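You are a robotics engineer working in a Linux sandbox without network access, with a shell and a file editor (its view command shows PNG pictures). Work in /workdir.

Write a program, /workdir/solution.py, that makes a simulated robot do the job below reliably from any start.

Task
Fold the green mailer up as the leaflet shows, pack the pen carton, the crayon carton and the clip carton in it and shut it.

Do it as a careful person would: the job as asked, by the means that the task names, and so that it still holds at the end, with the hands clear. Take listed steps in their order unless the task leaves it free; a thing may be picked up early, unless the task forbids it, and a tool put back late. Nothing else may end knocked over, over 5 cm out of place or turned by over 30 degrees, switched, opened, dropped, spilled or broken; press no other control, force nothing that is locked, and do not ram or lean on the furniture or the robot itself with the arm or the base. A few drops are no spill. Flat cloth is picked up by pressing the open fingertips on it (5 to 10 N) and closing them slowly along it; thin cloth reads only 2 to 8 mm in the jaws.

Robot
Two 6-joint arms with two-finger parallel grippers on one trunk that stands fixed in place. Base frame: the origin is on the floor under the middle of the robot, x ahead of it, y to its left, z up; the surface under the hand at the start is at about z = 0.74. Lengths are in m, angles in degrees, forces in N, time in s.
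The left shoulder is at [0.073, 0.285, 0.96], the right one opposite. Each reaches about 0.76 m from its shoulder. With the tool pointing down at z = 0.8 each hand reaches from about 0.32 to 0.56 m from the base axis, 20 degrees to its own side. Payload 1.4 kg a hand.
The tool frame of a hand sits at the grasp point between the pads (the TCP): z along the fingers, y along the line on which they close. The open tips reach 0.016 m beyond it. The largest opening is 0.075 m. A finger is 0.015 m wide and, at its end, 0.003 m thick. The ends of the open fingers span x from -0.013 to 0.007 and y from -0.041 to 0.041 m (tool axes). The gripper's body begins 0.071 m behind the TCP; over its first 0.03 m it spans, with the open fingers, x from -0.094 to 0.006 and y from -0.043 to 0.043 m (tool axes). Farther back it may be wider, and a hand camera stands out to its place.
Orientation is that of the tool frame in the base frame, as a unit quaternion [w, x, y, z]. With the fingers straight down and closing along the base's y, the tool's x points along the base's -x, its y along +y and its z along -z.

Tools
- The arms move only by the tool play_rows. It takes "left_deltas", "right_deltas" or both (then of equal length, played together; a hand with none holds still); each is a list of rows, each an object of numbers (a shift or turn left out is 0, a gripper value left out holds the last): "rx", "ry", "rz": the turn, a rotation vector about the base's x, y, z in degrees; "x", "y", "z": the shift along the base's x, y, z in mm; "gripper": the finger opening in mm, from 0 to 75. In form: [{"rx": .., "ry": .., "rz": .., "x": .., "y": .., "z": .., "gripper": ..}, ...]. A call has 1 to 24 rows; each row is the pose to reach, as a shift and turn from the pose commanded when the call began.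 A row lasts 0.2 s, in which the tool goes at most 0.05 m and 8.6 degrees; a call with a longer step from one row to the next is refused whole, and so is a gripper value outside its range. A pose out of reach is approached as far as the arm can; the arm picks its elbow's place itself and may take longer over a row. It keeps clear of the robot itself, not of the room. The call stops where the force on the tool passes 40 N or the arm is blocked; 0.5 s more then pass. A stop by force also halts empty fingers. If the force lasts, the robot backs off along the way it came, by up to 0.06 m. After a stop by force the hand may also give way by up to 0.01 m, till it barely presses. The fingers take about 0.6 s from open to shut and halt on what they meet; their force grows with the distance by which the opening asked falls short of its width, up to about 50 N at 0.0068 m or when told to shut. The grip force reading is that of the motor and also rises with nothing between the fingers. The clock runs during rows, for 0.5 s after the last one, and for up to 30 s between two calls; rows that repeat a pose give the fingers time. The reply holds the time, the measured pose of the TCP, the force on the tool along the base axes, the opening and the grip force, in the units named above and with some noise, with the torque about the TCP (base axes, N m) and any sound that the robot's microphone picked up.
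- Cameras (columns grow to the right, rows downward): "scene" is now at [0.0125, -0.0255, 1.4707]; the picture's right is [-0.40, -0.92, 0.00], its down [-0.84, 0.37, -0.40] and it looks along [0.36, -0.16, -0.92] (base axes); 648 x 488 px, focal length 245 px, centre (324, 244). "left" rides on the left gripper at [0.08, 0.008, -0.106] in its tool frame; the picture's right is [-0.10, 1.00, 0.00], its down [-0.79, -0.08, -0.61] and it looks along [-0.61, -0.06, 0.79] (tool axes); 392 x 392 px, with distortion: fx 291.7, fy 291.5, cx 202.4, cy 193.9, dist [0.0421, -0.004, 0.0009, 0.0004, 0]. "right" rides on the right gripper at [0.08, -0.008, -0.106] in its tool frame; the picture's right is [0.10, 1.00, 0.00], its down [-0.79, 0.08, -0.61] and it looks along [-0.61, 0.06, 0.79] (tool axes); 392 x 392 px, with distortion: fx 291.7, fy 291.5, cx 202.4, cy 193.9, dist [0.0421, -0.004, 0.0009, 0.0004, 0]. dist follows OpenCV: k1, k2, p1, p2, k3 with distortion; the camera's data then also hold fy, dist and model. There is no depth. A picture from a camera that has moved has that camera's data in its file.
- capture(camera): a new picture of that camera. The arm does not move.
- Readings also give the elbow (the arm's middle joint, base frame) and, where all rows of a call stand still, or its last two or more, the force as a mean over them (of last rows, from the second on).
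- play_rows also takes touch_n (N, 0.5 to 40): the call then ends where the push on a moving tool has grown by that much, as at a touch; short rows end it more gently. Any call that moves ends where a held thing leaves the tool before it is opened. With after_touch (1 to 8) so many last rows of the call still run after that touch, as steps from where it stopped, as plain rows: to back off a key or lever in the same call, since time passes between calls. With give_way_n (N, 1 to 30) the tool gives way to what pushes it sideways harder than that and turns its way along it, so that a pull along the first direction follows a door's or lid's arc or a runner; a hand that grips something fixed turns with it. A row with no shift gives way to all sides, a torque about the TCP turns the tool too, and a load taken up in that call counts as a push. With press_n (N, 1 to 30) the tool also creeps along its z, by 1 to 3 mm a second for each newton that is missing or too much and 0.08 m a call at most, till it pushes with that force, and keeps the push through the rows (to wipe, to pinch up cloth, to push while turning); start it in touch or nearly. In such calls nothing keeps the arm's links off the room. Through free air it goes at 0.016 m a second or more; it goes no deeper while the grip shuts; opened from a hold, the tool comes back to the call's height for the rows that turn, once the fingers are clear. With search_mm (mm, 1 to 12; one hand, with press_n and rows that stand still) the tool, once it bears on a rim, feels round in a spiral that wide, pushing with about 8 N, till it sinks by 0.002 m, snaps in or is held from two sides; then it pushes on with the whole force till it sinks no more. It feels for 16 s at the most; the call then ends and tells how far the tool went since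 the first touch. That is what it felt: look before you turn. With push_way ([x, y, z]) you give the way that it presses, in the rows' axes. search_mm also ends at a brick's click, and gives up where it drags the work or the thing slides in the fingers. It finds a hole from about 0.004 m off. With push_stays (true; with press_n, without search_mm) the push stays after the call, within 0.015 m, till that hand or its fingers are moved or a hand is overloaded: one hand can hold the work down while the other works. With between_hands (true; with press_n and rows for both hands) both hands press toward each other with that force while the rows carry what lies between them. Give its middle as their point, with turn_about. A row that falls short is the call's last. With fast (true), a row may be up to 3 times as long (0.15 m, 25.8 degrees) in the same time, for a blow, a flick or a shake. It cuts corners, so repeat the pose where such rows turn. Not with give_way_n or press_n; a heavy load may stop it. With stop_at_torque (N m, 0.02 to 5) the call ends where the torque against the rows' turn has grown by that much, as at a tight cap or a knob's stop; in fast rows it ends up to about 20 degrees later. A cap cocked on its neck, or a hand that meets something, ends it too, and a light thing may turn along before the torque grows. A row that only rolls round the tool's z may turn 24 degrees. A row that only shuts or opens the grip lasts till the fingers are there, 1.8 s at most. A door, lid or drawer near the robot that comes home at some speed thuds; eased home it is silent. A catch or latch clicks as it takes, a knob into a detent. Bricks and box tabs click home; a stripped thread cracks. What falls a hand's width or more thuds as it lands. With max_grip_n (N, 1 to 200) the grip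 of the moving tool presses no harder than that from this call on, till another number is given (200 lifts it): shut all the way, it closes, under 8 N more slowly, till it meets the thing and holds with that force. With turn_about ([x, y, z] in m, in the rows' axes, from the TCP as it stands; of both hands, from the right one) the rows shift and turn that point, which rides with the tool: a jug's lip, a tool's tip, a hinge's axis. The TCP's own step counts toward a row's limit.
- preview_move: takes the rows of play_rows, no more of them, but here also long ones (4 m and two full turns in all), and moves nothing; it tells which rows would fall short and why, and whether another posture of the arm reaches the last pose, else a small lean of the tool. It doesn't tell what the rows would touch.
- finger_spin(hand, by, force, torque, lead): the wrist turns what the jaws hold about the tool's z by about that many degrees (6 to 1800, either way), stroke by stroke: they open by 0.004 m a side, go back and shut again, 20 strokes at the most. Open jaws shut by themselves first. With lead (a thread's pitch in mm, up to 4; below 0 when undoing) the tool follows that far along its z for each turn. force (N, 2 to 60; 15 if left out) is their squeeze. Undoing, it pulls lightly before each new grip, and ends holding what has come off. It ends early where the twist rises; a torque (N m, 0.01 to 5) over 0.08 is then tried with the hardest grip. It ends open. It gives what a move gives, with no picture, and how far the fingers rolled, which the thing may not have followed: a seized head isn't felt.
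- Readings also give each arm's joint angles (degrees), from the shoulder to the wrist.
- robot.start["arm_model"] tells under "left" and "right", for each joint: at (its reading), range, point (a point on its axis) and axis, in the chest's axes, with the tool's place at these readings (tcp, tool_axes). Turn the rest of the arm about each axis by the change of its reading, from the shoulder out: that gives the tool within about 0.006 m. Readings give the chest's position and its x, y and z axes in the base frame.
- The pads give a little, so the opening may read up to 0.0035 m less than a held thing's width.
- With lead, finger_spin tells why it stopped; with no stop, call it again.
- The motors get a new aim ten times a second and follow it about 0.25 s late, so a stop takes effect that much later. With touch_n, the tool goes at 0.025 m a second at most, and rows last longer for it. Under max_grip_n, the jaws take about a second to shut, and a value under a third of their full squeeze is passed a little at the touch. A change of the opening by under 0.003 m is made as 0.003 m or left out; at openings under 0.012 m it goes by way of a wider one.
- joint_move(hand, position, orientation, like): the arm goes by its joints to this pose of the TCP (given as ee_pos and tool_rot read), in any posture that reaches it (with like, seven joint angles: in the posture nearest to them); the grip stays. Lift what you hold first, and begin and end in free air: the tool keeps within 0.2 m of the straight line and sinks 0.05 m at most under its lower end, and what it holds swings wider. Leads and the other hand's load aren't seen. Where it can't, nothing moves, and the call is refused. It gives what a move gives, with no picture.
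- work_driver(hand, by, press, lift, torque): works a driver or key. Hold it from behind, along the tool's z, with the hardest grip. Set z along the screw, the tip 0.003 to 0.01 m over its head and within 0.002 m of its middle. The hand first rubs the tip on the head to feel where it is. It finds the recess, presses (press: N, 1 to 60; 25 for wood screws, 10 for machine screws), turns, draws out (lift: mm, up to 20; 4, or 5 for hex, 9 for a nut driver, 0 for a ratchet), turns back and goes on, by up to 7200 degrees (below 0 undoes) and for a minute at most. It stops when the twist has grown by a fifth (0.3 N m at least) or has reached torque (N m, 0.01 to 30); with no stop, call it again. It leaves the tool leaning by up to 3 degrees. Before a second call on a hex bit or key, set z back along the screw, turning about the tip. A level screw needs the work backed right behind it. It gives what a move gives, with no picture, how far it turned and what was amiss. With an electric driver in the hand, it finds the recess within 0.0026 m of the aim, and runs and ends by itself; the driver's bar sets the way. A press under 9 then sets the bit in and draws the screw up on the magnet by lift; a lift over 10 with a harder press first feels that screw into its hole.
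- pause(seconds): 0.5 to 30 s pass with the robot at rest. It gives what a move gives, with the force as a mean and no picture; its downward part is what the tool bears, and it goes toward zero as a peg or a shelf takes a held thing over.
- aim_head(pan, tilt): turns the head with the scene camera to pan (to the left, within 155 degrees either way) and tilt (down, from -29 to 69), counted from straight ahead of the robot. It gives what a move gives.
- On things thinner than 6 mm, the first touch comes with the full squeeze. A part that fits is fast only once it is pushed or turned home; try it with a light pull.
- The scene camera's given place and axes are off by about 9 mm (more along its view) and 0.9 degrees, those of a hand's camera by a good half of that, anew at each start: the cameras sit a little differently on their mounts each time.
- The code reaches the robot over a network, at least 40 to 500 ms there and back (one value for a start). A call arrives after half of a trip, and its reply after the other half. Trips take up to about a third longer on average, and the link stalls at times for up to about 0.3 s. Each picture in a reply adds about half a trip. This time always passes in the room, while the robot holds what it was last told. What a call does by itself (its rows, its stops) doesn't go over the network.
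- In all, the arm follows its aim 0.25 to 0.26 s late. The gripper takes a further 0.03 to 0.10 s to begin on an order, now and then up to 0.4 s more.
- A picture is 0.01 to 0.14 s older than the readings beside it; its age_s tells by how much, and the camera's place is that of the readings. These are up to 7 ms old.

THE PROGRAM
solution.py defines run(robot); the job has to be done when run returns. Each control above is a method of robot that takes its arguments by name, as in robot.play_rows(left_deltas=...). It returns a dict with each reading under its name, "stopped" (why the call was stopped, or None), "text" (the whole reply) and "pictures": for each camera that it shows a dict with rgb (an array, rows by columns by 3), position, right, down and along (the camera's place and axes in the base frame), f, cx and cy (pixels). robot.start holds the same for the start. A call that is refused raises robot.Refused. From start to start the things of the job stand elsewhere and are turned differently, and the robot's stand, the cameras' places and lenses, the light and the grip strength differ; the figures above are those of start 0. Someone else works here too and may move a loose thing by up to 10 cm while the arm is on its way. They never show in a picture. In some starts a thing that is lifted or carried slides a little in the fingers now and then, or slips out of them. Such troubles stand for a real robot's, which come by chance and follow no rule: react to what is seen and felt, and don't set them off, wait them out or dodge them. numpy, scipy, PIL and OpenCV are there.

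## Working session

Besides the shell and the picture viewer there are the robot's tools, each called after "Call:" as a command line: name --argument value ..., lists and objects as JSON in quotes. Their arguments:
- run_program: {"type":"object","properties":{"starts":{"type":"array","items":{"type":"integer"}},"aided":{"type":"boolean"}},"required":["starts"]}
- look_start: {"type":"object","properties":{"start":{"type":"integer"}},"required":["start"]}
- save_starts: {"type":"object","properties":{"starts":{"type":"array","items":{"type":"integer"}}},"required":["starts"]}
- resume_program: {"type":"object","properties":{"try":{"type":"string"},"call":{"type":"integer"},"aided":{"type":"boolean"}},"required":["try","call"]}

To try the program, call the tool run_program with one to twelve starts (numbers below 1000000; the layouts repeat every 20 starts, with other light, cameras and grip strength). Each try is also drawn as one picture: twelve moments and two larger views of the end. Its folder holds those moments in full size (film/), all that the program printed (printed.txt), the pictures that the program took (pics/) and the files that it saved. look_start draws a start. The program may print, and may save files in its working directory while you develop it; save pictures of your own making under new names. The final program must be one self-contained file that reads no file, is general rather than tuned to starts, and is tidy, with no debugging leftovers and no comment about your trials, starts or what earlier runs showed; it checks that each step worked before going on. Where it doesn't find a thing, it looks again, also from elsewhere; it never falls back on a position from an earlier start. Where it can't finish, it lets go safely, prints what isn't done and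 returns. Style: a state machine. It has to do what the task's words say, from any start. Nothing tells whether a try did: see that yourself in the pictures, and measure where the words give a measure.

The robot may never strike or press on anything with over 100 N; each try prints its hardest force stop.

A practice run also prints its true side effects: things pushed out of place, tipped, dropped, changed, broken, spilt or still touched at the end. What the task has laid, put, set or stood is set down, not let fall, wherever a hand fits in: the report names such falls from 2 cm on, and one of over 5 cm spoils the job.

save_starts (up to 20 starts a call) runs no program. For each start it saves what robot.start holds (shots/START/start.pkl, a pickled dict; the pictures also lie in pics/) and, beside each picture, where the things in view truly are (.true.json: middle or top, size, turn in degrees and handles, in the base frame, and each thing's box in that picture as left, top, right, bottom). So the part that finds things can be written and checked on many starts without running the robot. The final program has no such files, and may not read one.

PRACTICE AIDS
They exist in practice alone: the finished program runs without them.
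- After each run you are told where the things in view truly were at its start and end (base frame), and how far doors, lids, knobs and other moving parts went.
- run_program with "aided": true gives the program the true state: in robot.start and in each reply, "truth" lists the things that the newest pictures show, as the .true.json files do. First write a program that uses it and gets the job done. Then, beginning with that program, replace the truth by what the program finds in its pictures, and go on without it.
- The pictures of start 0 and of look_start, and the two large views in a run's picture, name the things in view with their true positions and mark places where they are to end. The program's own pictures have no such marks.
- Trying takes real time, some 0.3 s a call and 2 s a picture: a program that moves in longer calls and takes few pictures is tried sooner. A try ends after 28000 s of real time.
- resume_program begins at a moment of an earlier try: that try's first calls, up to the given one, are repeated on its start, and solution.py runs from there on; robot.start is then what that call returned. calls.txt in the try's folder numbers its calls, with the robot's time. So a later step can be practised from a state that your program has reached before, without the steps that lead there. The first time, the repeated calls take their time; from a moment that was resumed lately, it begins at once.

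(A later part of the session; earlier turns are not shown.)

```bash
cd /workdir; wc -l src/*.py; cat src/f_walls.py
```

```text
   151 src/a_geo.py
   142 src/b_model.py
   435 src/c_sight.py
   252 src/d_hands.py
   307 src/e_steps.py
   116 src/f_walls.py
   171 src/g_sides.py
   179 src/h_pack.py
   151 src/i_lid.py
   213 src/j_main.py
  2117 total


class EndWalls(Worker):
    """Creasing the front and the back wall so that they stay up."""

    def free_wing(self):
        """Peel the right lid wing up a little, so that a finger can get under it."""
        self.hold('left', 188, 40, (80, 25, 20), 18, (0, -2.5))
        reach = np.linalg.norm((self.hands.local(shoulder('right')) - (194, -160, 0))[:2])
        axes = lean('right', 0, 10 + max(reach - 505, 0) / 4, 10)
        self.hands.swing(right=Goal((190, -165, 80), axes, 60, -1))
        self.look(hands=['right'])
        for push in (6.5, 8, 5.5):
            if self.angle('right lid wing') > 9:
                break
            tip, finger = self.peel('right', (194, -154.5), (0, 1), 62, axes, 60, push=push)
            way_out = tip, (194, -162, tip[2]), (190, -165, 80)
            self.hands.move(right=[Goal(p, axes, 60, finger) for p in way_out], speed=80)
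            self.look({'right lid wing': 18}, {'right lid wing': 0}, hands=['right'])
        self.require('right lid wing', 9)

    def fork(self, hinge, angle, force=0.0, v=-101, grip=20):
        """The right hand's lower finger under the lid, which is raised about this hinge."""
        p, n = on_wall(hinge, angle, 172 - hinge, v)
        way = blend(angle, (0, 0.15 + max(self.sight.pose[0] - 365, 0) / 200, 0.82, -0.55), (45, 0, 0.87, -0.5))
        return Goal(p + 2 * n, pointing(way, np.cross(n, way)), grip, -1, force * n)

    def scoop(self):
        """Slide the right hand's lower finger under the raised wing and on under the lid."""
        axes, gap = self.fork(0, 0).axes, np.clip(0.42 * self.angle('right lid wing'), 4.5, 7.5)
        self.hands.swing(right=Goal((178, -190, 60), axes, 36, -1))
        self.hands.move(right=Goal((178, -176, 14), axes, 36, -1))
        self.hands.move(right=Goal((178, -168, gap), axes, 36, -1), speed=25)
        self.hands.move(right=Goal((172, -103, 8.5), axes, 20, -1), speed=50)
        self.note('under', 'right', -1)

    def crease_front(self):
        """With the front wall held down, lift all the rest, so that the wall stays raised."""
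        self.hold('left', -95, 20, (72, 0, 25), 16, guess={'right lid wing': 25})
        self.hands.move(right=[self.fork(-56.5, a, 1.5) for a in (10, 25, 45, 66)])
        self.note('up', 'right', -1, ('scene',))
        self.hands.move(right=[self.fork(-56.5, a) for a in (45, 25, 12)])
        self.unhold('left')
        self.sight.expect({'front wall': 21}, 5)

    def lift_back(self):
        """With the floor held down, raise the lid and with it the back wall."""
        self.hold('left', -25, -55, (85, 20, 22), 19, guess={'back wall': 16, 'lid': 4, 'right lid wing': 32})
        self.hands.move(right=[self.fork(56.5, a, 2 + a / 100) for a in (30, 50, 70, 90, 104)], speed=80)
        self.note('up', 'right', -1, ('scene',))
        self.hands.move(right=[self.fork(56.5, 80), self.fork(56.5, 50, grip=40), self.fork(56.5, 50, v=-190, grip=40)])
        self.look(*({'back wall': a, 'lid': 0, 'right lid wing': 20} for a in (48, 25, 0)), hands=['right'])
        self.require('back wall', 30)

    @staticmethod
    def behind_back(angle, force=0.0, v=-58, radius=68, ahead=0.0):
        """The right hand's shut fingers on the back wall's outer face."""
        p, n = on_wall(56.5, angle, radius, v)
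        way = blend(angle, (40, 0.03, 0.9, -0.4), (90, -0.25, 0.8, -0.52), (130, -0.33, 0.67, -0.67)) + (ahead, 0, 0)
        return Goal(p - 7 * n, pointing(way, np.cross(UP, way)), 0, 0, force * (n + 0.2 * vec(n[2], 0, -n[0])))

    def bend_back(self):
        """Push the back wall far over, so that it stays up, and release the floor."""
        start, push = self.sight.angles['back wall'], self.behind_back

        def pushing(angle, extra=0.0):
            force = ramp(angle, (start, 0), (108, 2.5), (120, 6), (135, 8), (160, 9))
            return push(angle, force + extra, ramp(angle, (60, -100), (95, -58)))
        self.hands.swing(right=push(start, 0, -205, 85, 0.17))
        self.hands.move(right=[push(start - 14, 0, -170, 72, 0.15), push(start - 14, 0, -100)], speed=80)
        self.hands.move(right=[pushing(a) for a in (62, 78, 95, 108)])
        self.sweep('right', pushing, 108, 138, step=11)
        self.hands.move(right=[push(125), push(100), push(72), push(60, 0, -180, 80, 0.2)])
        self.unhold('left')
        self.inspect({'back wall': 70, 'lid': -14}, {'back wall': 50, 'lid': 0})
        self.require('back wall', 50)

    def flatten_front(self):
        """Push the front wall up by its edge and over onto the floor, so that it stays upright."""
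        self.hold('left', 33, 6, (80, -2, 32), 18, (-3, 0))
        start = self.sight.angles['front wall']
        depth = min(73 * np.sin(np.radians(start)) - 4, 16)

        def push(angle, extra=None, back=0, up=0):
            p, n = on_wall(-56.5, 180 - angle, 73, -66)
            n, out = -n, unit(p - vec(-56.5, -66, BOARD / 2))
            axes = lean('right', 90, *blend(angle, (20, 18, 18), (45, 25, 22), (100, 28, 25), (140, 18, 22)))
            way = axes[:, 2] if axes[:, 2] @ n < 0 else -out
            normal, inward, deep = blend(angle, (20, 2.5, 2.5, depth), (36, 2.5, 3.5, depth), (50, 3.6, 2.5, depth),
                                         (70, 4, 0, 16), (100, 4.5, -0.5, 16), (135, 7, -1.2, 16), (150, 10, -1.5, 16))
            normal *= np.clip((angle - start) / 15, 0, 1)
            force = 0 * n if extra is None else (normal + extra) * n - inward * out
            return Goal(p - 1.5 * n + deep * way - vec(back, 0, -up), axes, ramp(angle, (45, 50), (90, 34)), 1, force)
        self.hands.swing(right=push(start, back=10, up=50))
        self.hands.move(right=push(start, back=10), speed=60)
        self.hands.move(right=[push(start), push(start, 0)], speed=50)
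        self.note('engaged', 'right', 1)
        self.hands.move(right=[push(a, 0) for a in np.linspace(start, max(80, start + 5), 8)[1:]])
        self.note('up', 'right', 1, ('scene',))
        self.look({'front wall': max(67, start + 15)}, spread=4)
        self.hands.move(right=[push(a, 0) for a in (95, 110, 125)], speed=80)
        self.look({'front wall': 122}, {'front wall': min(start + 10, 40)})
        self.require('front wall', 95)
        self.hands.move(right=[push(a, 0) for a in (135, 146)], speed=80)
        self.note('over', 'right', 1, ('scene',))
        self.hands.press('right', vec(6, 0, -19))
        self.note('flat', 'right', 1, ('scene',))
        self.hands.ease('right')
        self.note('eased', 'right', 1, ('scene',))
        self.hands.move(right=[push(120, -4), push(100, -4), push(88)], speed=80)
        self.hands.move(right=push(75, back=10), speed=25)
        self.hands.move(right=push(75, back=15, up=70))
        self.hands.resync('right')
        self.unhold('left')
        self.inspect(*({'front wall': wall, 'left front ear': ears, 'right front ear': ears}
                       for wall, ears in ((82, -33), (76, -8), (50, 0))))
```

```bash
cd /workdir; cat src/e_steps.py
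```

```text
# ------------------------------------------------------------------- the job

CORNER_TILT = {'front': (90, 0, 52), 'back': (-84, 0, 55)}
SIDE_WALL = 'outer wall', 'wall top', 'inner wall'
LID_SHUT = 82
MOST_VISITS = {'pack': 20, 'recover': 14}
PACKING_YAW = {'left': -90, 'right': 90}


def mirrored(hand, u, out, z):
    """A point `out` mm from the middle line toward this hand's side."""
    return vec(u, SIDE[hand] * out, z)


def lean(hand, yaw, ahead, inward):
    """Tool axes as given for the right hand, mirrored for the left one."""
    return aim(-SIDE[hand] * yaw, ahead, -SIDE[hand] * inward)


def pointing(way, camera_side):
    """Tool axes with the fingers along `way` and the camera toward `camera_side`."""
    z = unit(vec(*way))
    x = unit(vec(*camera_side) - z * (z @ camera_side))
    return np.c_[x, np.cross(z, x), z]


def blend(x, *knots):
    """Linear interpolation between knots (x, value, ...)."""
    knots = np.array(knots, float)
    return vec(*(np.interp(x, knots[:, 0], column) for column in knots.T[1:]))


def ramp(x, *knots):
    """Linear interpolation between knots (x, value)."""
    return blend(x, *knots)[0]


def on_wall(hinge, angle, radius, v):
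    """A point on a wall that turns about the line u = hinge, and the way it moves there.

    The angle counts from the +u direction upward.
    """
    a = np.radians(angle)
    return vec(hinge + radius * np.cos(a), v, BOARD / 2 + radius * np.sin(a)), vec(-np.sin(a), 0, np.cos(a))


class Worker:
    """Looking at the mailer, holding it, sliding it and pushing its flaps: what all steps share."""

    def __init__(self, robot):
        self.robot = robot
        self.sight = Sight(robot.start)
        self.hands = Hands(robot, self.sight)
        self.home, self.edge = None, None
        self.locked, self.packed = {}, []

    def picture(self, camera):
        picture = self.robot.capture(camera=camera)['pictures'][camera]
        opening = self.hands.opening(camera) if camera in HANDS else 0
        return self.sight.view(camera, picture, self.hands.joints(), opening)

    def angle(self, hinge):
        return self.sight.angles[hinge]

    def track(self, guesses=(), hands=(), spread=8):
        """Find the mailer's pose and creases anew, from the best of these guesses of what has changed.

        Gives the share of its outline that fits the pictures.
        """
        angles = self.sight.angles
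        self.sight.expect({name: 0 for name in HINGES if abs(angles[name]) < 4}, 1.5)
        self.sight.expect({name: angles[name] for name in HINGES if abs(angles[name]) >= 4}, 3)
        self.sight.expect(self.locked, 0.7)
        return self.sight.track([self.picture(camera) for camera in ('scene', *hands)], guesses or [{}], spread)

    def look(self, *guesses, hands=(), spread=8):
        if self.track(guesses, hands, spread) < 0.25:
            raise Trouble('the mailer is lost from sight')

    def inspect(self, *guesses):
        """Look with the hands clear and with all cameras, if need be from elsewhere too."""
        for goal in (self.aside, self.stood_back):
            self.hands.swing(**{hand: goal(hand) for hand in HANDS})
            if self.track(guesses, HANDS) > 0.5:
                return
        raise Trouble('the mailer cannot be made out')

    def approach(self, **goals):
        """Swing to these goals, and again if the mailer has been moved meanwhile."""
        for _ in range(3):
            before = self.sight.pose.copy()
            self.hands.swing(**goals)
            self.look()
            if (np.abs(self.sight.pose - before) < (12, 12, 0.1)).all():
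                return
        raise Trouble('the mailer does not lie still')

    def require(self, hinge, least):
        if self.angle(hinge) < least:
            raise Trouble(f'the {hinge} stands at only {self.angle(hinge):.0f} degrees')

    def require_card(self, hand, panel):
        if not 1 < self.hands.opening(hand) < 13:
            raise Trouble(f'the {panel} is not between the fingers')

    def aside(self, hand):
        return self.clear_of_trunk(Goal(mirrored(hand, -40, 260, 170), lean(hand, 70, 0, 30), 75))

    def over_table(self, hand, x, out, z, *tilt):
        """A goal that is given in the base frame, with z over the table."""
        tip = self.hands.local(mirrored(hand, x, out, TABLE_Z + z))
        return Goal(tip, self.hands.frame()[1].T @ lean(hand, *tilt), 75)

    def stood_back(self, hand):
        return self.over_table(hand, 270, 430, 200, 70, 0, 10)

    def survey(self):
        self.sight = self.hands.sight = Sight(self.robot.start)
        self.sight.loosen((330, 0, 0))
        for tilt, x in ((62, 270), (52, 220)):
            self.robot.aim_head(pan=0, tilt=tilt)
            self.hands.swing(**{hand: self.over_table(hand, x, 400, 200, 70, 0, 15) for hand in HANDS})
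            view = self.picture('scene')
            self.sight.loosen(self.sight.search(view, np.radians(np.arange(-40, 41, 4))))
            if self.sight.fit([view]) > 0.5:
                return
        raise Trouble('the mailer is not to be seen')

    def calibrate(self):
        """Picture the flat blank from many postures, to learn how the arms and cameras are off."""
        stations = [((-20, 190, 150), (0, 0, 15)), ((130, 130, 70), (0, 25, 10)), ((10, 230, 60), (0, 0, 10)),
                    ((0, 130, 120), (0, 10, 50)), ((30, 150, 90), (-70, 0, 45)), ((-60, 130, 60), (90, 10, 10)),
                    ((0, 150, 70), (80, 10, 30))]
        shots = []
        for place, tilt in stations:
            self.hands.swing(**{hand: self.clear_of_trunk(Goal(mirrored(hand, *place), lean(hand, *tilt), 75))
                                for hand in HANDS})
            shots.append([self.picture(hand) for hand in HANDS])
        for k, hand in enumerate(HANDS):
            self.sight.fit_fingertips(hand, [views[k] for views in shots], self.hands.opening(hand))
        shares = [self.sight.fit(shots[0], (30, 25, 20, 14, 10, 7, 5, 4, 3))]
        shares += [self.sight.fit(views) for views in shots[1:]]
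        print('shares', np.round(shares, 2) * 100, np.degrees([self.sight.offsets(h) for h in HANDS]).ravel())  # DEV
        before = self.sight.pose.copy()
        self.inspect()
        if np.mean(shares) < 0.6 or np.linalg.norm((self.sight.pose - before)[:2]) > 8:
            raise Trouble('the pictures of the blank do not agree')
        self.edge = table_edge(self.picture('scene'))
        self.home = self.sight.pose.copy()

    def clear_of_trunk(self, goal):
        """The goal, taken at the work place if the blank lies far from it."""
        x, y, yaw = self.sight.pose
        return Goal(self.hands.local(vec(np.clip(x, 320, 390), np.clip(y, -70, 60), TABLE_Z) + goal.tip),
                    spin(-UP * yaw) @ goal.axes, goal.grip)

    def hold(self, hand, u, out, tilt, force=20, brace=(0, 0), guess=None):
        """Press the mailer down with shut fingers, and see where that has left it."""
        down = Goal(mirrored(hand, u, out, BOARD), lean(hand, *tilt), 0)
        if guess is None:
            self.approach(**{hand: down.shifted(120 * UP)})
        else:
            self.hands.swing(**{hand: down.shifted(120 * UP)})
        self.hands.move(**{hand: down.shifted(8 * UP)})
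        self.hands.move(**{hand: [down, down.shifted(0, force=-8 * UP)]}, speed=25)
        self.hands.press(hand, vec(*brace, -force))
        self.look(guess or {})
        miss = self.hands.tip(hand) - down.tip
        print('    held at', miss)  # DEV
        if np.linalg.norm(miss) > 32 or miss[2] < -10:
            raise Trouble('the mailer is not where the hand holds it')

    def unhold(self, hand):
        self.hands.ease(hand)
        self.lift(hand, height=120)
        self.hands.resync(hand)

    def withdraw(self, hand):
        """Let go with this hand, wherever it is: open it, draw it back along its fingers and out to its side."""
        if self.hands.arms[hand].pressing is not None:
            self.attempt(self.hands.ease, hand)
        tip, axes, opening = self.hands.tip(hand), self.hands.tool(hand)[1], self.hands.opening(hand)
        grip = opening + 22 if opening < 14 else opening + 12
        here, back = Goal(tip, axes, grip), Goal(tip - 120 * axes[:, 2], axes, grip)
        out = Goal(mirrored(hand, np.clip(back.tip[0], -40, 120), 250, max(back.tip[2], 150)), axes, grip)
        if tip[2] < 140 or abs(tip[1]) < 200:
            loosened = [here.shifted(0, opening), here.shifted(-4 * axes[:, 2]), here.shifted(-12 * axes[:, 2])]
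            self.attempt(self.hands.move, speed=25, options={'max_grip_n': 200}, **{hand: loosened})
            if not self.attempt(self.hands.move, speed=60, **{hand: back}):
                self.attempt(self.lift, hand, height=max(tip[2] + 60, 130))
            self.attempt(self.hands.move, **{hand: out})
        self.attempt(self.hands.resync, hand)

    def attempt(self, step, *args, **how):
        """Whether this step went through."""
        try:
            step(*args, **how)
        except (Trouble, self.robot.Refused):
            return False
        return True

    def lift(self, *hands, height=110):
        starts = {hand: self.hands.planned(hand) for hand in hands}
        self.hands.move(**{hand: [start.shifted(rise * UP) for rise in (0, 8, height - start.tip[2])]
                           for hand, start in starts.items()})

    def drag(self, pose, press=4.0, friction=0.45):
        """Slide the blank toward this pose with both hands' fingertips on its floor."""
        spots = {hand: mirrored(hand, np.clip(300 - self.sight.pose[0], -10, 45), 95, BOARD) for hand in HANDS}
        tilt = {hand: lean(hand, 80, 5, 15) for hand in HANDS}
        self.approach(**{h: Goal(spots[h] + 100 * UP, tilt[h], 0) for h in HANDS})
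        shift, yaw = self.hands.local(vec(*pose[:2], TABLE_Z)), pose[2] - self.sight.pose[2]
        self.hands.move(**{h: Goal(spots[h] + 8 * UP, tilt[h], 0) for h in HANDS})
        self.hands.move(**{h: [Goal(spots[h], tilt[h], 0), Goal(spots[h], tilt[h], 0, force=-press * UP)]
                           for h in HANDS}, speed=25)
        ends = {h: spin(UP * yaw) @ (self.hands.tip(h) * (1, 1, 0) + BOARD * UP) + shift for h in HANDS}
        ends = {h: end + 6 * unit((end - self.hands.tip(h)) * (1, 1, 0)) for h, end in ends.items()}
        for _ in range(3):
            misses = {h: (ends[h] - self.hands.tip(h)) * (1, 1, 0) for h in HANDS}
            if max(np.linalg.norm(miss) for miss in misses.values()) < 8:
                break
            self.hands.move(**{h: Goal(ends[h], spin(UP * yaw) @ tilt[h], 0,
                                       force=press * (friction * miss / max(np.linalg.norm(miss), 8) - UP))
                               for h, miss in misses.items()}, speed=80)
            friction += 0.1
        self.lift(*HANDS)
        self.sight.loosen(pose)

    def work_place(self, x, aside=0, room=72):
        """A pose for the mailer at this distance, with `room` to the table's edge, clear of what lies to its right."""
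        return vec(max(x, self.edge + room), max(self.home[1], -35) + aside, 0)

    def centre(self, x, room):
        """Bring the blank to its work place, square and between the arms."""
        target = self.work_place(x, room=room)
        for slack in (1, 1, 1.3, 1.6, 2):
            there = (np.abs(self.sight.pose - target) < slack * vec(12, 20, 0.08)).all()
            if there and self.sight.pose[0] > self.edge + room - 12:
                return
            self.drag(target)
            self.inspect()
        raise Trouble('the blank will not slide')

    def carry(self, hand, grasp, pose):
        """Slide the mailer to this pose with the hand that has it in this grasp."""
        self.sight.loosen(pose)
        self.hands.move(**{hand: grasp}, speed=60, rate=15)

    def push_round(self, hand, flap, goal_at, stops):
        """Push a flap to one angle after the other, and follow the mailer where it yields.

        The other hand braces it; gives the goal at which that hand rests afterwards.
        """
        grasp, frame, angle = self.hands.planned(OTHER[hand]), self.hands.frame(), self.angle(flap)
        for stop in stops:
            if stop > angle + 8:
                goals, rest = [goal_at((angle + stop) / 2), goal_at(stop)], self.hands.renewed(grasp, frame)
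                braces = [Goal(rest.tip, spin(-UP * np.cross(goal.tip - rest.tip, goal.force)[2] / 12000) @ rest.axes,
                               0, 0, rest.force - goal.force) for goal in goals]
                self.hands.move(**{hand: goals, OTHER[hand]: braces}, speed=22)
                self.look({flap: stop}, spread=5)
                print('     tip', self.hands.tip(hand, goals[1].finger) - goal_at(stop).tip)  # DEV
                angle = stop
        return self.hands.renewed(grasp, frame)

    def sweep(self, hand, goal_at, start, end, step=18, most=6.0):
        """Push a flap from angle to angle, following it and pushing harder where it stalls.

        goal_at(angle, extra) is the finger's goal with `extra` newtons more than usual.
        """
        angles = np.arange(start - 30, end + 20, 1.0)
        tips = np.array([goal_at(a, 0).tip for a in angles])
        angle, extra = start, 0.0
        for _ in range(int((end - start) / step) + 7):
            aimed = min(angle + step, end + 2)
            goal = goal_at(aimed, extra)
            self.hands.move(**{hand: goal}, speed=80)
            angle = angles[np.linalg.norm(tips - self.hands.tip(hand, goal.finger), axis=1).argmin()]
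            self.note(f'  a{angle:.0f}/{aimed:.0f}+{extra:.1f}', hand, goal.finger, ('scene',))
            if angle > end - 3:
                break
            extra = np.clip(extra + 0.15 * (aimed - angle - 2), -2, most)

    def peel(self, hand, edge, inward, length, axes, grip, top=45, push=6.5, lift=2.5):
        """Lift a flat flap by the friction of a finger that is pushed against its edge."""
        edge, d = vec(*edge, 0), vec(*inward, 0)
        finger = -int(np.sign(axes[:, 1] @ d))

        def go(*steps, **how):
            self.hands.move(**{hand: [Goal(tip, axes, grip, finger, force) for tip, force in steps]}, **how)
            return self.hands.tip(hand, finger)
        free, start = np.zeros(3), edge - 7 * d
        go((start - 3 * d + 40 * UP, free), (start + 8 * UP, free))
        edge[2] = go((start, free), (start, -2 * UP), speed=25)[2]
        self.note('landed', hand, finger)
        go(*[(edge + 2 * d, 0.4 * push * d - 2 * UP)] * 2)
        self.note('slid', hand, finger)
        edge = go(*[(edge + 2 * d, push * d - 2.5 * UP)] * 2)
        self.note('engaged', hand, finger)
        path = []
        for t in np.radians(np.arange(7.5, top + 1, 7.5)):
            out, up = -d * np.cos(t) + UP * np.sin(t), d * np.sin(t) + UP * np.cos(t)
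            path.append((edge + length * d + length * out, -push * out + lift * up))
        tip = go(*path)
        self.note('peeled', hand, finger)
        return tip, finger
```

```bash
cd /workdir; cat src/h_pack.py
```

```text
class Packing(Worker):
    """Finding the cartons and stacking them in the mailer."""

    def place_of(self, carton):
        """A carton's middle and its heading in degrees, in the mailer's frame."""
        return self.hands.local(carton.centre), np.degrees(carton.heading - self.sight.pose[2])

    def pile(self):
        """Height of what lies in the mailer."""
        return BOARD + sum(CARTONS[name][2] for name in self.packed)

    def seek(self, name):
        """Find a carton on the table with the scene camera, or else with the hands' cameras; or None."""
        self.hands.swing(**{hand: self.stood_back(hand) for hand in HANDS})
        self.look()
        carton = find_carton(self.picture('scene'), name)
        for x, out, ahead, inward in ((330, 330, 10, 0), (440, 330, 15, 20), (380, 430, 15, -15), (280, 280, 0, 30)):
            if carton is None:
                self.hands.swing(**{hand: self.over_table(hand, x, out, 210, 0, ahead, inward) for hand in HANDS})
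                carton = find_carton(self.picture('left'), name) or find_carton(self.picture('right'), name)
        return carton

    def from_above(self, hand, tip, yaws, tilts, grip, room=True):
        """The first of these ways to reach down to a point that the arm can take, clear of the mailer."""
        away = unit((tip - self.hands.local(shoulder(hand))) * (1, 1, 0))
        edges = self.hands.local(self.sight.shape().edges()[0])
        for tilt, inward in tilts:
            for yaw in yaws:
                goal = Goal(tip, aim(yaw, tilt * away[0], tilt * away[1] - SIDE[hand] * inward), grip)
                try:
                    elbow = min(self.hands.posture(hand, g, leeway=1)[2] for g in (goal, goal.shifted(100 * UP)))
                except Trouble:
                    continue
                in_the_way = (np.abs((edges - tip) @ goal.axes)[:, :2] < (105, 42 + grip / 2)).all(1).any()
                if elbow > np.radians(38) and not (room and in_the_way):
                    return goal
        return None

    def grasp_for(self, hand, carton):
        """The fingers astride of a carton's width, or None where they cannot get there."""
        if carton.on_edge():
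            return None
        middle, heading = self.place_of(carton)
        yaw = (heading - PACKING_YAW[hand] + 90) % 180 - 90 + PACKING_YAW[hand]
        grasp = self.from_above(hand, middle * (1, 1, 0) + 4 * UP, (yaw, yaw + 180), ((0, 0), (4, 0), (8, 0)), 75)
        return grasp if grasp and abs(grasp.axes[2, 1]) < 0.04 else None

    def slide(self, hand, down, shift):
        """Slide a carton by a fingertip on it."""
        self.hands.move(**{hand: down.shifted(10 * UP)})
        self.hands.move(**{hand: [down, down.shifted(0, force=-3 * UP)]}, speed=25)
        self.hands.move(**{hand: down.shifted(shift, force=1.5 * unit(shift) - 3 * UP)}, speed=60)
        self.note('drawn', hand, 0, ('scene',))
        self.lift(hand)

    def draw_near(self, hand, carton):
        """Slide a carton to where it can be gripped, or topple it if it stands on edge."""
        middle, heading = self.place_of(carton)
        foot = self.hands.local(shoulder(hand)) * (1, 1, 0) + middle[2] * UP
        end = mirrored(hand, middle[0], max(SIDE[hand] * middle[1], 285), middle[2])
        end = foot + unit(end - foot) * np.clip(np.linalg.norm(end - foot), 260, 435)
        along, across = spin(UP * np.radians(heading)).T[:2]
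        if carton.on_edge():
            end = middle + across * 50 * np.sign(across @ (mirrored(hand, 0, 320, 0) - middle))
        lead = carton.size[0] / 2 - 25 if abs(along @ unit(end - middle)) > 0.8 else 0
        spot = middle + along * lead * np.sign(along @ (end - middle)) + carton.size[2] / 2 * UP
        down = self.from_above(hand, spot, (0, PACKING_YAW[hand], -PACKING_YAW[hand]),
                               [(tilt, inward) for inward in (0, 15, 30) for tilt in (0, 10, 20, 30, 40, 50)], 0)
        if down is None:
            raise Trouble('a carton lies out of reach')
        self.hands.swing(**{hand: down.shifted(100 * UP)})
        self.slide(hand, down, end - middle)

    def look_down(self, hand, goal, shift=30):
        """A picture of what a hand would grip at this goal, from over it and `shift` toward its camera."""
        self.hands.move(**{hand: goal.shifted(110 * UP + shift * goal.axes[:, 0], 75)})
        return self.picture(hand)

    def look_closer(self, hand, grasp, name, carton):
        """The carton as the hand's camera finds it, or as it was if no more than its colour shows there, or None."""
        for shift in (40, 10, 70):
            view = self.look_down(hand, grasp, shift)
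            found = find_carton(view, name)
            if found:
                return found
        spots = colour_spots(view, name, carton.centre[2])
        near = np.linalg.norm(spots - carton.centre, axis=1) < carton.size[0] / 2 + 20
        return carton if near.sum() > max(300, 0.9 * len(near)) else None

    def require_carton(self, hand, width):
        if abs(self.hands.opening(hand) - width + 1.5) > 6:
            raise Trouble('the carton is not between the fingers')

    def pick_up(self, hand, grasp, width):
        self.hands.move(**{hand: [grasp.shifted(60 * UP), grasp.shifted(20 * UP)]})
        self.hands.move(**{hand: grasp}, speed=30)
        self.hands.move(**{hand: [grasp.shifted(0, 0)] * 6}, options={'max_grip_n': 22})
        self.note('gripped', hand, 0, ('scene',))
        self.require_carton(hand, width)
        self.hands.carrying = hand

    def into_mailer(self, hand, u, v, z):
        tilts = (0, 0), (4, 0), (8, 0), (14, 0)
        goal = self.from_above(hand, vec(u, v, z), [PACKING_YAW[hand]], tilts, 0, room=False)
        if goal is None:
            raise Trouble('the mailer stands out of reach')
        return goal

    def put_in(self, hand, grasp, width):
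        """Carry the carton low to the mailer's side, then over the wall and down onto what lies there."""
        down = self.into_mailer(hand, 2, 0, self.pile() + np.clip(self.hands.tip(hand)[2], 2, 8))
        beside = Goal(mirrored(hand, -25, 235, 32), down.axes, 0)
        self.hands.move(**{hand: [grasp.shifted(6 * UP, 0), grasp.shifted(28 * UP, 0)]}, speed=60)
        outward = mirrored(hand, 0, max(300 - abs(grasp.tip[1]), 0), 28)
        self.hands.swing(**{hand: [grasp.shifted(outward, 0), beside.shifted(mirrored(hand, 0, 60, 0)), beside]})
        self.require_carton(hand, width)
        self.note('beside', hand, 0, (hand,))
        over_the_wall = [beside.shifted(72 * UP), Goal((2, 0, 104), down.axes, 0), down.shifted(14 * UP)]
        self.hands.move(**{hand: over_the_wall}, speed=90)
        self.require_carton(hand, width)
        self.hands.carrying = None
        self.hands.move(**{hand: down.shifted(0, force=-2 * UP)}, speed=25)
        self.note('down', hand, 0, ('scene',))
        self.hands.move(**{hand: [down.shifted(0, width + 16)] * 4}, options={'max_grip_n': 200})
        self.hands.move(**{hand: [down.shifted(height * UP, width + 16) for height in (25, 90)]}, speed=70)

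    def set_down(self, hand):
        """Lower what may still be in the fingers onto what lies under it."""
        self.hands.carrying, tip = None, self.hands.tip(hand)
        if self.hands.opening(hand) > 10:
            over_floor, over_wall = (np.abs(tip[:2]) < [(45, 60), (80, 140)]).all(1)
            level = self.pile() if over_floor else 75 if over_wall else 0
            self.hands.move(**{hand: Goal((*tip[:2], level + 6), self.hands.tool(hand)[1], 0)}, speed=25)

    def settle(self, hand, name):
        """See if the carton lies in the mailer, and slide it clear of where the lid's flaps go."""
        top = self.pile() + CARTONS[name][2]
        for nudges_left in (2, 1, 0):
            view = self.look_down(hand, self.into_mailer(hand, 0, 0, 4))
            spots = self.hands.local(colour_spots(view, name, TABLE_Z + top))[:, :2]
            spots = spots[(np.abs(spots) < (70, 120)).all(1)]
            if len(spots) < 400:
                break
            ends = np.percentile(spots, (0.5, 99.5), axis=0)
            print('  inside', name, len(spots), ends.ravel())  # DEV
            if (np.abs(ends - (4, 0)) < (48, 86)).all() or not nudges_left:
                self.packed.append(name)
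                break
            middle = ends.mean(0)
            down = self.into_mailer(hand, *np.clip(middle, (-24, -20), (24, 20)), top)
            self.hands.move(**{hand: down.shifted((110 - top) * UP)})
            self.slide(hand, down, vec(2 - middle[0], -middle[1], 0))
        self.hands.move(**{hand: Goal(mirrored(hand, -25, 235, 120), self.hands.planned(hand).axes, 75)})

    def pack(self, name):
        """One attempt to get this carton onto the pile in the mailer."""
        carton = self.seek(name)
        if carton is None or (np.abs(self.place_of(carton)[0][:2]) < (85, 110)).all():
            self.hands.swing(left=self.stood_back('left'), right=self.into_mailer('right', -25, -235, 120))
            self.settle('right', name)
            if name not in self.packed:
                raise Trouble(f'the {name} carton is not to be seen')
            return
        hand = 'left' if self.place_of(carton)[0][1] > 0 else 'right'
        grasp = self.grasp_for(hand, carton)
        print('  carton', name, carton.centre, np.degrees(carton.heading), carton.size, grasp is None)  # DEV
        if grasp is None:
            self.draw_near(hand, carton)
            return
        self.hands.swing(**{hand: grasp.shifted(110 * UP)})
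        carton = self.look_closer(hand, grasp, name, carton)
        print('  close', carton and carton.centre, carton and np.degrees(carton.heading))  # DEV
        grasp = carton and self.grasp_for(hand, carton)
        if grasp is not None:
            self.pick_up(hand, grasp, carton.size[1])
            self.put_in(hand, grasp, carton.size[1])
            self.settle(hand, name)
```

```bash
cd /workdir; cat src/d_hands.py; cat src/j_main.py
```

```text
# -------------------------------------------------------------------- moving

class Goal:
    """Where a fingertip is to be (mailer frame), and the force it is to exert.

    finger: 0 for the point between the tips, +1 or -1 for the pad of the finger
    on that side of the tool's y.
    """

    def __init__(self, tip, axes, grip, finger=0, force=(0, 0, 0)):
        self.tip, self.axes, self.grip = vec(*tip), axes, grip
        self.finger, self.force = finger, vec(*force)

    def shifted(self, shift, grip=None, force=(0, 0, 0)):
        return Goal(self.tip + shift, self.axes, self.grip if grip is None else grip, self.finger, force)


class Arm:
    """What one arm was last told: q without, and cmd with the give of its joints."""

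    def __init__(self, hand, reply):
        self.hand, self.grip, self.pressing = hand, 1000 * reply[hand + '_gripper_width'], None
        self.restart(reply)

    def restart(self, reply):
        self.q = read_joints(reply, self.hand)
        self.cmd = read_pose(reply, self.hand)
        self.force, self.drag = np.zeros(3), np.zeros(6)

    def order(self, q, push):
        """Joint command that reaches q against friction and the joint torques push."""
        self.drag = np.clip(self.drag + (q - self.q) / np.radians(0.25), -1, 1)
        self.q = q
        return np.clip(q + self.drag * JOINT_DRAG + push / JOINT_STIFFNESS, JOINT_MIN, JOINT_MAX)


class Hands:
    """Both arms, moved in the mailer's frame with the calibration applied."""
    ROW_S = 0.2
    MAX_GIVE = 27.0

    def __init__(self, robot, sight):
        self.robot, self.sight, self.reply = robot, sight, robot.start
        self.arms = {hand: Arm(hand, robot.start) for hand in HANDS}
        self.sounds, self.carrying = [], None

    def joints(self):
        return {hand: read_joints(self.reply, hand) for hand in HANDS}

    def frame(self):
        return vec(*self.sight.pose[:2], TABLE_Z), spin(UP * self.sight.pose[2])

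    def local(self, point):
        """Points of the base frame in the mailer's frame."""
        origin, axes = self.frame()
        return (point - origin) @ axes

    def renewed(self, goal, frame):
        """A goal that was given in an earlier frame of the mailer, in the present one."""
        change, tip = self.frame()[1].T @ frame[1], self.local(frame[0] + frame[1] @ goal.tip)
        return Goal(tip, change @ goal.axes, goal.grip, goal.finger, change @ goal.force)

    def tool(self, hand, planned=False):
        """The TCP and the tool's axes in the mailer's frame."""
        q = self.arms[hand].q if planned else read_joints(self.reply, hand)
        p, R = forward(hand, q + self.sight.offsets(hand))[:2]
        return self.local(p), self.frame()[1].T @ R

    def planned(self, hand):
        """The goal that this hand is keeping."""
        (p, R), arm = self.tool(hand, planned=True), self.arms[hand]
        return Goal(p + R @ TIP, R, arm.grip, 0, arm.force)

    def tip(self, hand, finger=0):
        p, R = self.tool(hand)
        return p + R @ (TIP + vec(0, finger * self.opening(hand) / 2, 0))

    def opening(self, hand):
        return 1000 * self.reply[hand + '_gripper_width']

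    def solve(self, hand, tip, R, point, q, leeway=20):
        origin, axes = self.frame()
        q, miss, slant = inverse(hand, origin + axes @ tip, axes @ R, q, point, self.sight.offsets(hand), np.radians(2))
        if miss > 3 or slant > leeway:
            raise Trouble(f'the {hand} hand cannot reach {np.round(tip)}')
        return q

    def posture(self, hand, goal, leeway=20):
        point = TIP + vec(0, goal.finger * goal.grip / 2, 0)
        seed = np.radians([20, 35, 85, 60, 90, 0])
        return self.solve(hand, goal.tip, goal.axes, point, seed, leeway)

    def torques(self, hand, q, point, force):
        """Joint torques of a force at this point of the tool, limited by the arm's give."""
        force, sinking = self.frame()[1] @ force, compliance(hand, q, point)[2]
        excess = max(0, -sinking @ force - self.MAX_GIVE)
        return levers(hand, q, point) @ (force + UP * excess / sinking[2])

    @staticmethod
    def fractions(count, last):
        """Shares of a leg at which its rows lie; the last leg ends gently."""
        shares = list(np.arange(1, count + 1) / count)
        return shares[:-1] + [1 - 0.4 / count, 1 - 0.1 / count, 1] if last and count > 1 else shares

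    def move(self, speed=120, rate=30, options=None, **paths):
        """Straight legs through the goals; both hands' legs run in step."""
        paths = {h: [g] if isinstance(g, Goal) else g for h, g in paths.items()}
        legs = len(next(iter(paths.values())))
        saved = {h: dict(vars(self.arms[h])) for h in paths}
        rows = {h: [] for h in paths}
        try:
            for k in range(legs):
                starts, count = {}, 1
                for hand, goals in paths.items():
                    goal, arm = goals[k], self.arms[hand]
                    p, R = self.tool(hand, planned=True)
                    tip = p + R @ (TIP + vec(0, goal.finger * arm.grip / 2, 0))
                    swing = rotvec(goal.axes @ R.T)
                    starts[hand] = tip, R, swing, arm.grip, arm.force
                    count = max(count, np.linalg.norm(goal.tip - tip) / speed / self.ROW_S,
                                np.degrees(np.linalg.norm(swing)) / rate / self.ROW_S,
                                np.linalg.norm(goal.force - arm.force) / 6)
                for t in self.fractions(int(np.ceil(count - 0.05)), k == legs - 1):
                    for hand, goals in paths.items():
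                        goal, arm = goals[k], self.arms[hand]
                        tip, R, swing, grip, force = starts[hand]
                        arm.grip, arm.force = grip + t * (goal.grip - grip), force + t * (goal.force - force)
                        point = TIP + vec(0, goal.finger * arm.grip / 2, 0)
                        q = self.solve(hand, tip + t * (goal.tip - tip), spin(swing * t) @ R, point, arm.q)
                        rows[hand].append((arm.order(q, self.torques(hand, q, point, arm.force)), arm.grip))
        except Trouble:
            for hand in paths:
                vars(self.arms[hand]).update(saved[hand])
            raise
        self.play(rows, options)

    def press(self, hand, force):
        """From a light touch, build up this force at the fingertips and keep it."""
        arm, force = self.arms[hand], self.frame()[1] @ force
        give = compliance(hand, arm.q, TIP) @ force
        way = arm.pressing = unit(give)
        for _ in range(1 + int(np.linalg.norm(give) > 105)):
            self.send(press_n=float(way @ force), push_way=way.tolist(), push_stays=True,
                      **{hand + '_deltas': [{}] * 16})

    def ease(self, hand):
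        """Take the press back, the way it was built up, till the fingertips come free."""
        arm, level = self.arms[hand], self.tip(hand)[2]
        way, arm.pressing = arm.pressing, None
        for _ in range(14):
            step = np.clip(3 * (self.reply[hand + '_ft_force'][2] - 3), 10, 45)
            self.reply = self.robot.play_rows(**{hand + '_deltas': [dict(zip('xyz', (-step * way).tolist()))]})
            if self.tip(hand)[2] > level + 7:
                break
        arm.restart(self.reply)

    def resync(self, hand):
        """In free air, bring the robot's command and our record of it together again."""
        reply = self.reply
        self.reply = self.robot.joint_move(hand=hand, position=reply[hand + '_ee_pos'],
                                           orientation=reply[hand + '_tool_rot'], like=reply[hand + '_joint angles'])
        self.arms[hand].restart(reply)

    def swing(self, **paths):
        """Through free air to the goals, by the shortest way of the joints."""
        paths = {h: [g] if isinstance(g, Goal) else g for h, g in paths.items()}
        targets = {h: [self.posture(h, goal) for goal in goals] for h, goals in paths.items()}
        legs = len(next(iter(paths.values())))
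        rows = {h: [] for h in paths}
        for k in range(legs):
            starts, count = {h: self.arms[h].q for h in paths}, 1
            for hand in paths:
                poses = [forward(hand, q)[:2] for q in np.linspace(starts[hand], targets[hand][k], 7)]
                count = max(count, *(6 * self.step_size(a, b) / 0.85 for a, b in zip(poses, poses[1:])))
            for t in self.fractions(int(np.ceil(count)), k == legs - 1):
                for hand in paths:
                    arm = self.arms[hand]
                    arm.grip, arm.force = paths[hand][k].grip, np.zeros(3)
                    q = starts[hand] + t * (targets[hand][k] - starts[hand])
                    rows[hand].append((arm.order(q, 0), arm.grip))
        self.play(rows)

    @staticmethod
    def step_size(a, b):
        """A step between two poses as a share of the longest row allowed."""
        return max(np.linalg.norm(b[0] - a[0]) / 47, np.degrees(np.linalg.norm(rotvec(b[1] @ a[1].T))) / 8.2)

    def play(self, rows, options=None):
        """Play rows of (joint command, opening).

        Card that gives way between the fingers stops the call and slackens both
        arms; unless a load is carried, the rest of the rows is then played on.
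        """
        poses = {h: [(*forward(h, q)[:2], grip) for q, grip in row] for h, row in rows.items()}
        for _ in range(4):
            wanted = {h: dict(vars(arm)) for h, arm in self.arms.items()}
            poses, done = self.subdivide(poses), 0
            total = len(next(iter(poses.values())))
            try:
                for chunk in np.array_split(np.arange(total), int(np.ceil(total / 24))):
                    self.send(**{h + '_deltas': self.deltas(h, [poses[h][i] for i in chunk]) for h in poses},
                              **(options or {}))
                    done += len(chunk)
                return
            except Slipped as stop:
                if self.carrying:
                    raise
                done = min(done + stop.row - 1, total - 1)
                poses = {h: row[done:] for h, row in poses.items()}
                for hand, arm in self.arms.items():
                    if arm.pressing is None:
                        poses.setdefault(hand, [(*wanted[hand]['cmd'], arm.grip)] * (total - done))
                        vars(arm).update(wanted[hand], cmd=arm.cmd)
        raise Trouble('the card keeps slipping in the fingers')

    def subdivide(self, poses):
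        """The same path, in steps that one row may take."""
        steps, last = {h: [] for h in poses}, {h: self.arms[h].cmd for h in poses}
        for row in zip(*poses.values()):
            ends = dict(zip(poses, row))
            parts = max(1, int(np.ceil(max(self.step_size(last[h], ends[h]) for h in poses))))
            for h, (p_end, R_end, grip) in ends.items():
                p, R = last[h][:2]
                steps[h] += [(p + t * (p_end - p), spin(rotvec(R_end @ R.T) * t) @ R, grip)
                             for t in np.arange(1, parts + 1) / parts]
            last = ends
        return steps

    def deltas(self, hand, poses):
        """Rows for these poses, counted from the pose last commanded."""
        (p0, R0), self.arms[hand].cmd = self.arms[hand].cmd, poses[-1][:2]
        return [dict(zip(('x', 'y', 'z', 'rx', 'ry', 'rz', 'gripper'),
                         np.r_[p - p0, np.degrees(rotvec(R @ R0.T)), np.clip(grip, 0, 75)].tolist()))
                for p, R, grip in poses]

    def send(self, **call):
        try:
            self.reply = self.robot.play_rows(**call)
        except self.robot.Refused as refusal:
            why = str(refusal)
        else:
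            self.sounds += [str(v) for k, v in self.reply.items() if 'sound' in k or 'heard' in k]
            why = self.reply['stopped'] or next((v for k, v in self.reply.items() if 'out of reach' in k), None)
        if why:
            for arm in self.arms.values():
                arm.restart(self.reply)
            if 'left the tool' in why:
                rows = re.findall(r'stopped in row (\d+)', ' '.join(self.reply))
                raise Slipped(int(rows[0]) if rows else 1)
            raise Trouble(f'a move was broken off: {why}')




class Job(EndWalls, SideWalls, Packing, Lid):
    """The state machine. Each state gives the name of the next one.

    survey > crease walls > front wall > ears > right side > left side > pack >
    first flaps > last flap > shut > press lid > done

    A failed check leads to `recover`, which goes back into that chain, if need be
    by way of `loose tabs`, `take rim` or `take tuck`.
    """

    def __init__(self, robot):
        super().__init__(robot)
        self.visits = Counter()
        self.unsure = ()                                  # the creases that the present state works on

    def state_survey(self):
        self.survey()
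        self.calibrate()
        return 'crease walls'

    def state_crease_walls(self):
        self.unsure = 'back wall', 'front wall', 'right lid wing'
        self.centre(355, 125)
        if self.angle('back wall') < 30:
            self.free_wing()
            self.scoop()
            self.unhold('left')
            if self.angle('front wall') < 12:
                self.crease_front()
            self.lift_back()
        else:
            self.hold('left', -25, -55, (85, 20, 22), 19)
        self.bend_back()
        self.require('front wall', 12)
        return 'front wall'

    def state_front_wall(self):
        self.unsure = 'front wall', 'left front ear', 'right front ear'
        self.centre(385, 90)
        self.flatten_front()
        self.require('front wall', 76)
        return 'ears'

    def state_ears(self):
        self.unsure = ['back wall', 'front wall'] + [f'{hand} {wall} ear' for wall in AHEAD for hand in HANDS]
        self.grip_front()
        self.fold_ear('right', 'front')
        self.leave_front()
        self.look()
        self.fold_ear('left', 'front')
        self.leave_corner('left', 'front')
        self.look()
        pinched = self.angle('left back ear') > 25
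        if pinched:
            self.fold_ear('left', 'back')
        else:
            self.grip_back()
        self.leave_corner('right', 'front', 91)
        self.look({'back wall': 85, 'front wall': 87}, spread=4)
        self.fold_ear('right', 'back')
        if not pinched:
            self.leave_back()
            self.look()
            self.fold_ear('left', 'back')
        self.leave_corner('right', 'back')
        self.look(hands=['right'])
        return 'right side'

    def state_right_side(self):
        self.unsure = ['back wall', 'front wall', 'left back ear'] + [f'right {panel}' for panel in SIDE_WALL]
        self.carry('left', self.on_corner('left', 'back', 76, 0), self.work_place(372))
        grasp = self.on_corner('left', 'back', 76, 0, -10 * UP)
        self.hands.move(left=grasp)
        self.look({'back wall': 82}, spread=4)
        self.raise_side('right', grasp, 252)
        self.hands.move(left=self.on_corner('left', 'back', 85, 0, -10 * UP))
        self.look_at_side('right', {'back wall': 89})
        self.fold_side('right')
        self.latch('right')
        self.look()
        self.leave_corner('left', 'back', 85)
        self.look()
        return 'left side'

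    def state_loose_tabs(self):
        hand = 'left' if self.locked else 'right'
        self.sight.expect({f'{hand} wall top': 70, f'{hand} inner wall': 110,
                           f'{hand} front ear': 90, f'{hand} back ear': 90}, 2)
        self.grip_rim(hand)
        self.latch(hand)
        return 'left side' if hand == 'right' else 'recover'

    def state_take_rim(self):
        self.grip_rim('right')
        return 'left side'

    def state_left_side(self):
        self.unsure = [f'left {panel}' for panel in SIDE_WALL]
        grasp = self.on_rim('right', 0, 24, 32, 0, 8)
        self.carry('right', self.on_rim('right', 0, 24, 32), self.work_place(385, -45))
        self.hands.move(right=grasp)
        self.look()
        self.raise_side('left', grasp, 105)
        self.look_at_side('left', {})
        self.fold_side('left')
        self.latch('left')
        self.unsure = ()
        self.look()
        self.sight.loosen((max(362, self.edge + 72), np.clip(self.home[1] - 25, -75, 35), 0))
        self.hands.move(**{hand: self.on_rim(hand, 0, 24, 32) for hand in HANDS}, speed=60, rate=15)
        self.look()
        self.hands.move(**{hand: [self.on_rim(hand, 0, 24, 32, 30), self.on_rim(hand, -50, 100, 32, 30)]
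                           for hand in HANDS}, speed=60)
        self.inspect()
        return 'pack'

    def state_pack(self):
        for name in CARTONS:
            if name not in self.packed:
                self.pack(name)
                return 'pack'
        self.inspect()
        return 'first flaps'

    def state_first_flaps(self):
        self.unsure = 'lid', 'tuck flap', 'right lid wing', 'left lid wing'
        self.grip_lid('left')
        if self.angle('tuck flap') < 35:
            self.bend_tuck()
        if self.angle('tuck flap') < 56:
            self.press_tuck()
        self.fold_wing('right')
        self.grip_tuck()
        self.leave_lid()
        return 'last flap'

    def state_take_tuck(self):
        self.grip_tuck()
        self.look({'lid': -8})
        return 'last flap'

    def state_last_flap(self):
        self.fold_wing('left')
        self.hands.swing(left=self.aside('left'))
        self.tip_lid()
        self.inspect({'lid': 6}, {'lid': -10})
        return 'shut'

    def state_shut(self):
        self.tuck_in()
        return 'press lid'

    def state_press_lid(self):
        self.press_lid()
        self.inspect({'lid': 91}, {'lid': 70}, {'lid': 45, 'tuck flap': 66})
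        self.require('lid', LID_SHUT)
        return 'done'

    def state_recover(self):
        """Let go, see how the mailer stands, and go on with the first step that is not done."""
        self.let_go()
        if self.home is None:
            return 'survey'
        self.hands.swing(**{hand: self.aside(hand) for hand in HANDS})
        self.track(hands=HANDS)
        self.inspect(self.sight.scan([self.picture(camera) for camera in ('scene', *HANDS)], self.unsure))
        if any(self.angle(wall) > 78 and wall not in self.locked for wall in ('left outer wall', 'right outer wall')):
            return 'loose tabs'
        if not self.locked:
            if self.angle('back wall') < 50 or self.angle('front wall') < 12:
                return 'crease walls'
            return 'ears' if self.visits['ears'] else 'front wall'
        if 'left outer wall' not in self.locked:
            return 'take rim'
        if len(self.packed) < len(CARTONS):
            return 'pack'
        if self.angle('lid') > 62:
            self.hands.swing(left=self.behind_lid(self.angle('lid'), off=50))
            return 'press lid'
        if self.angle('tuck flap') < 56 or self.angle('right lid wing') < 83:
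            return 'first flaps'
        return 'take tuck' if self.angle('left lid wing') < 83 or self.angle('lid') < 0 else 'shut'

    def let_go(self):
        """Set down what is carried and free both hands, the one that holds the mailer down last."""
        for hand in sorted(HANDS, key=lambda h: self.hands.arms[h].pressing is not None):
            if self.hands.carrying == hand:
                self.attempt(self.set_down, hand)
            self.withdraw(hand)

    def not_done(self):
        missing = [f'the {hand} side wall is not locked' for hand in HANDS if f'{hand} outer wall' not in self.locked]
        missing += [f'the {name} carton is not packed' for name in CARTONS if name not in self.packed]
        return missing + ['the lid is not shut']

    def run(self, state='survey'):
        while state != 'done':
            print('##', state, self.robot.n)  # DEV
            self.ckpt(state)
            self.visits[state] += 1
            if self.visits[state] > MOST_VISITS.get(state, 4):
                self.let_go()
                print('Not done: ' + '; '.join(self.not_done()) + '.')
                return
            try:
                state = getattr(self, 'state_' + state.replace(' ', '_'))()
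            except (Trouble, self.robot.Refused, ValueError, cv2.error) as trouble:
                print(f'Trouble in "{state}": {trouble}')
                self.note_trouble(trouble)  # DEV
                state = 'recover'
        print('The mailer is folded, packed and shut.')
```

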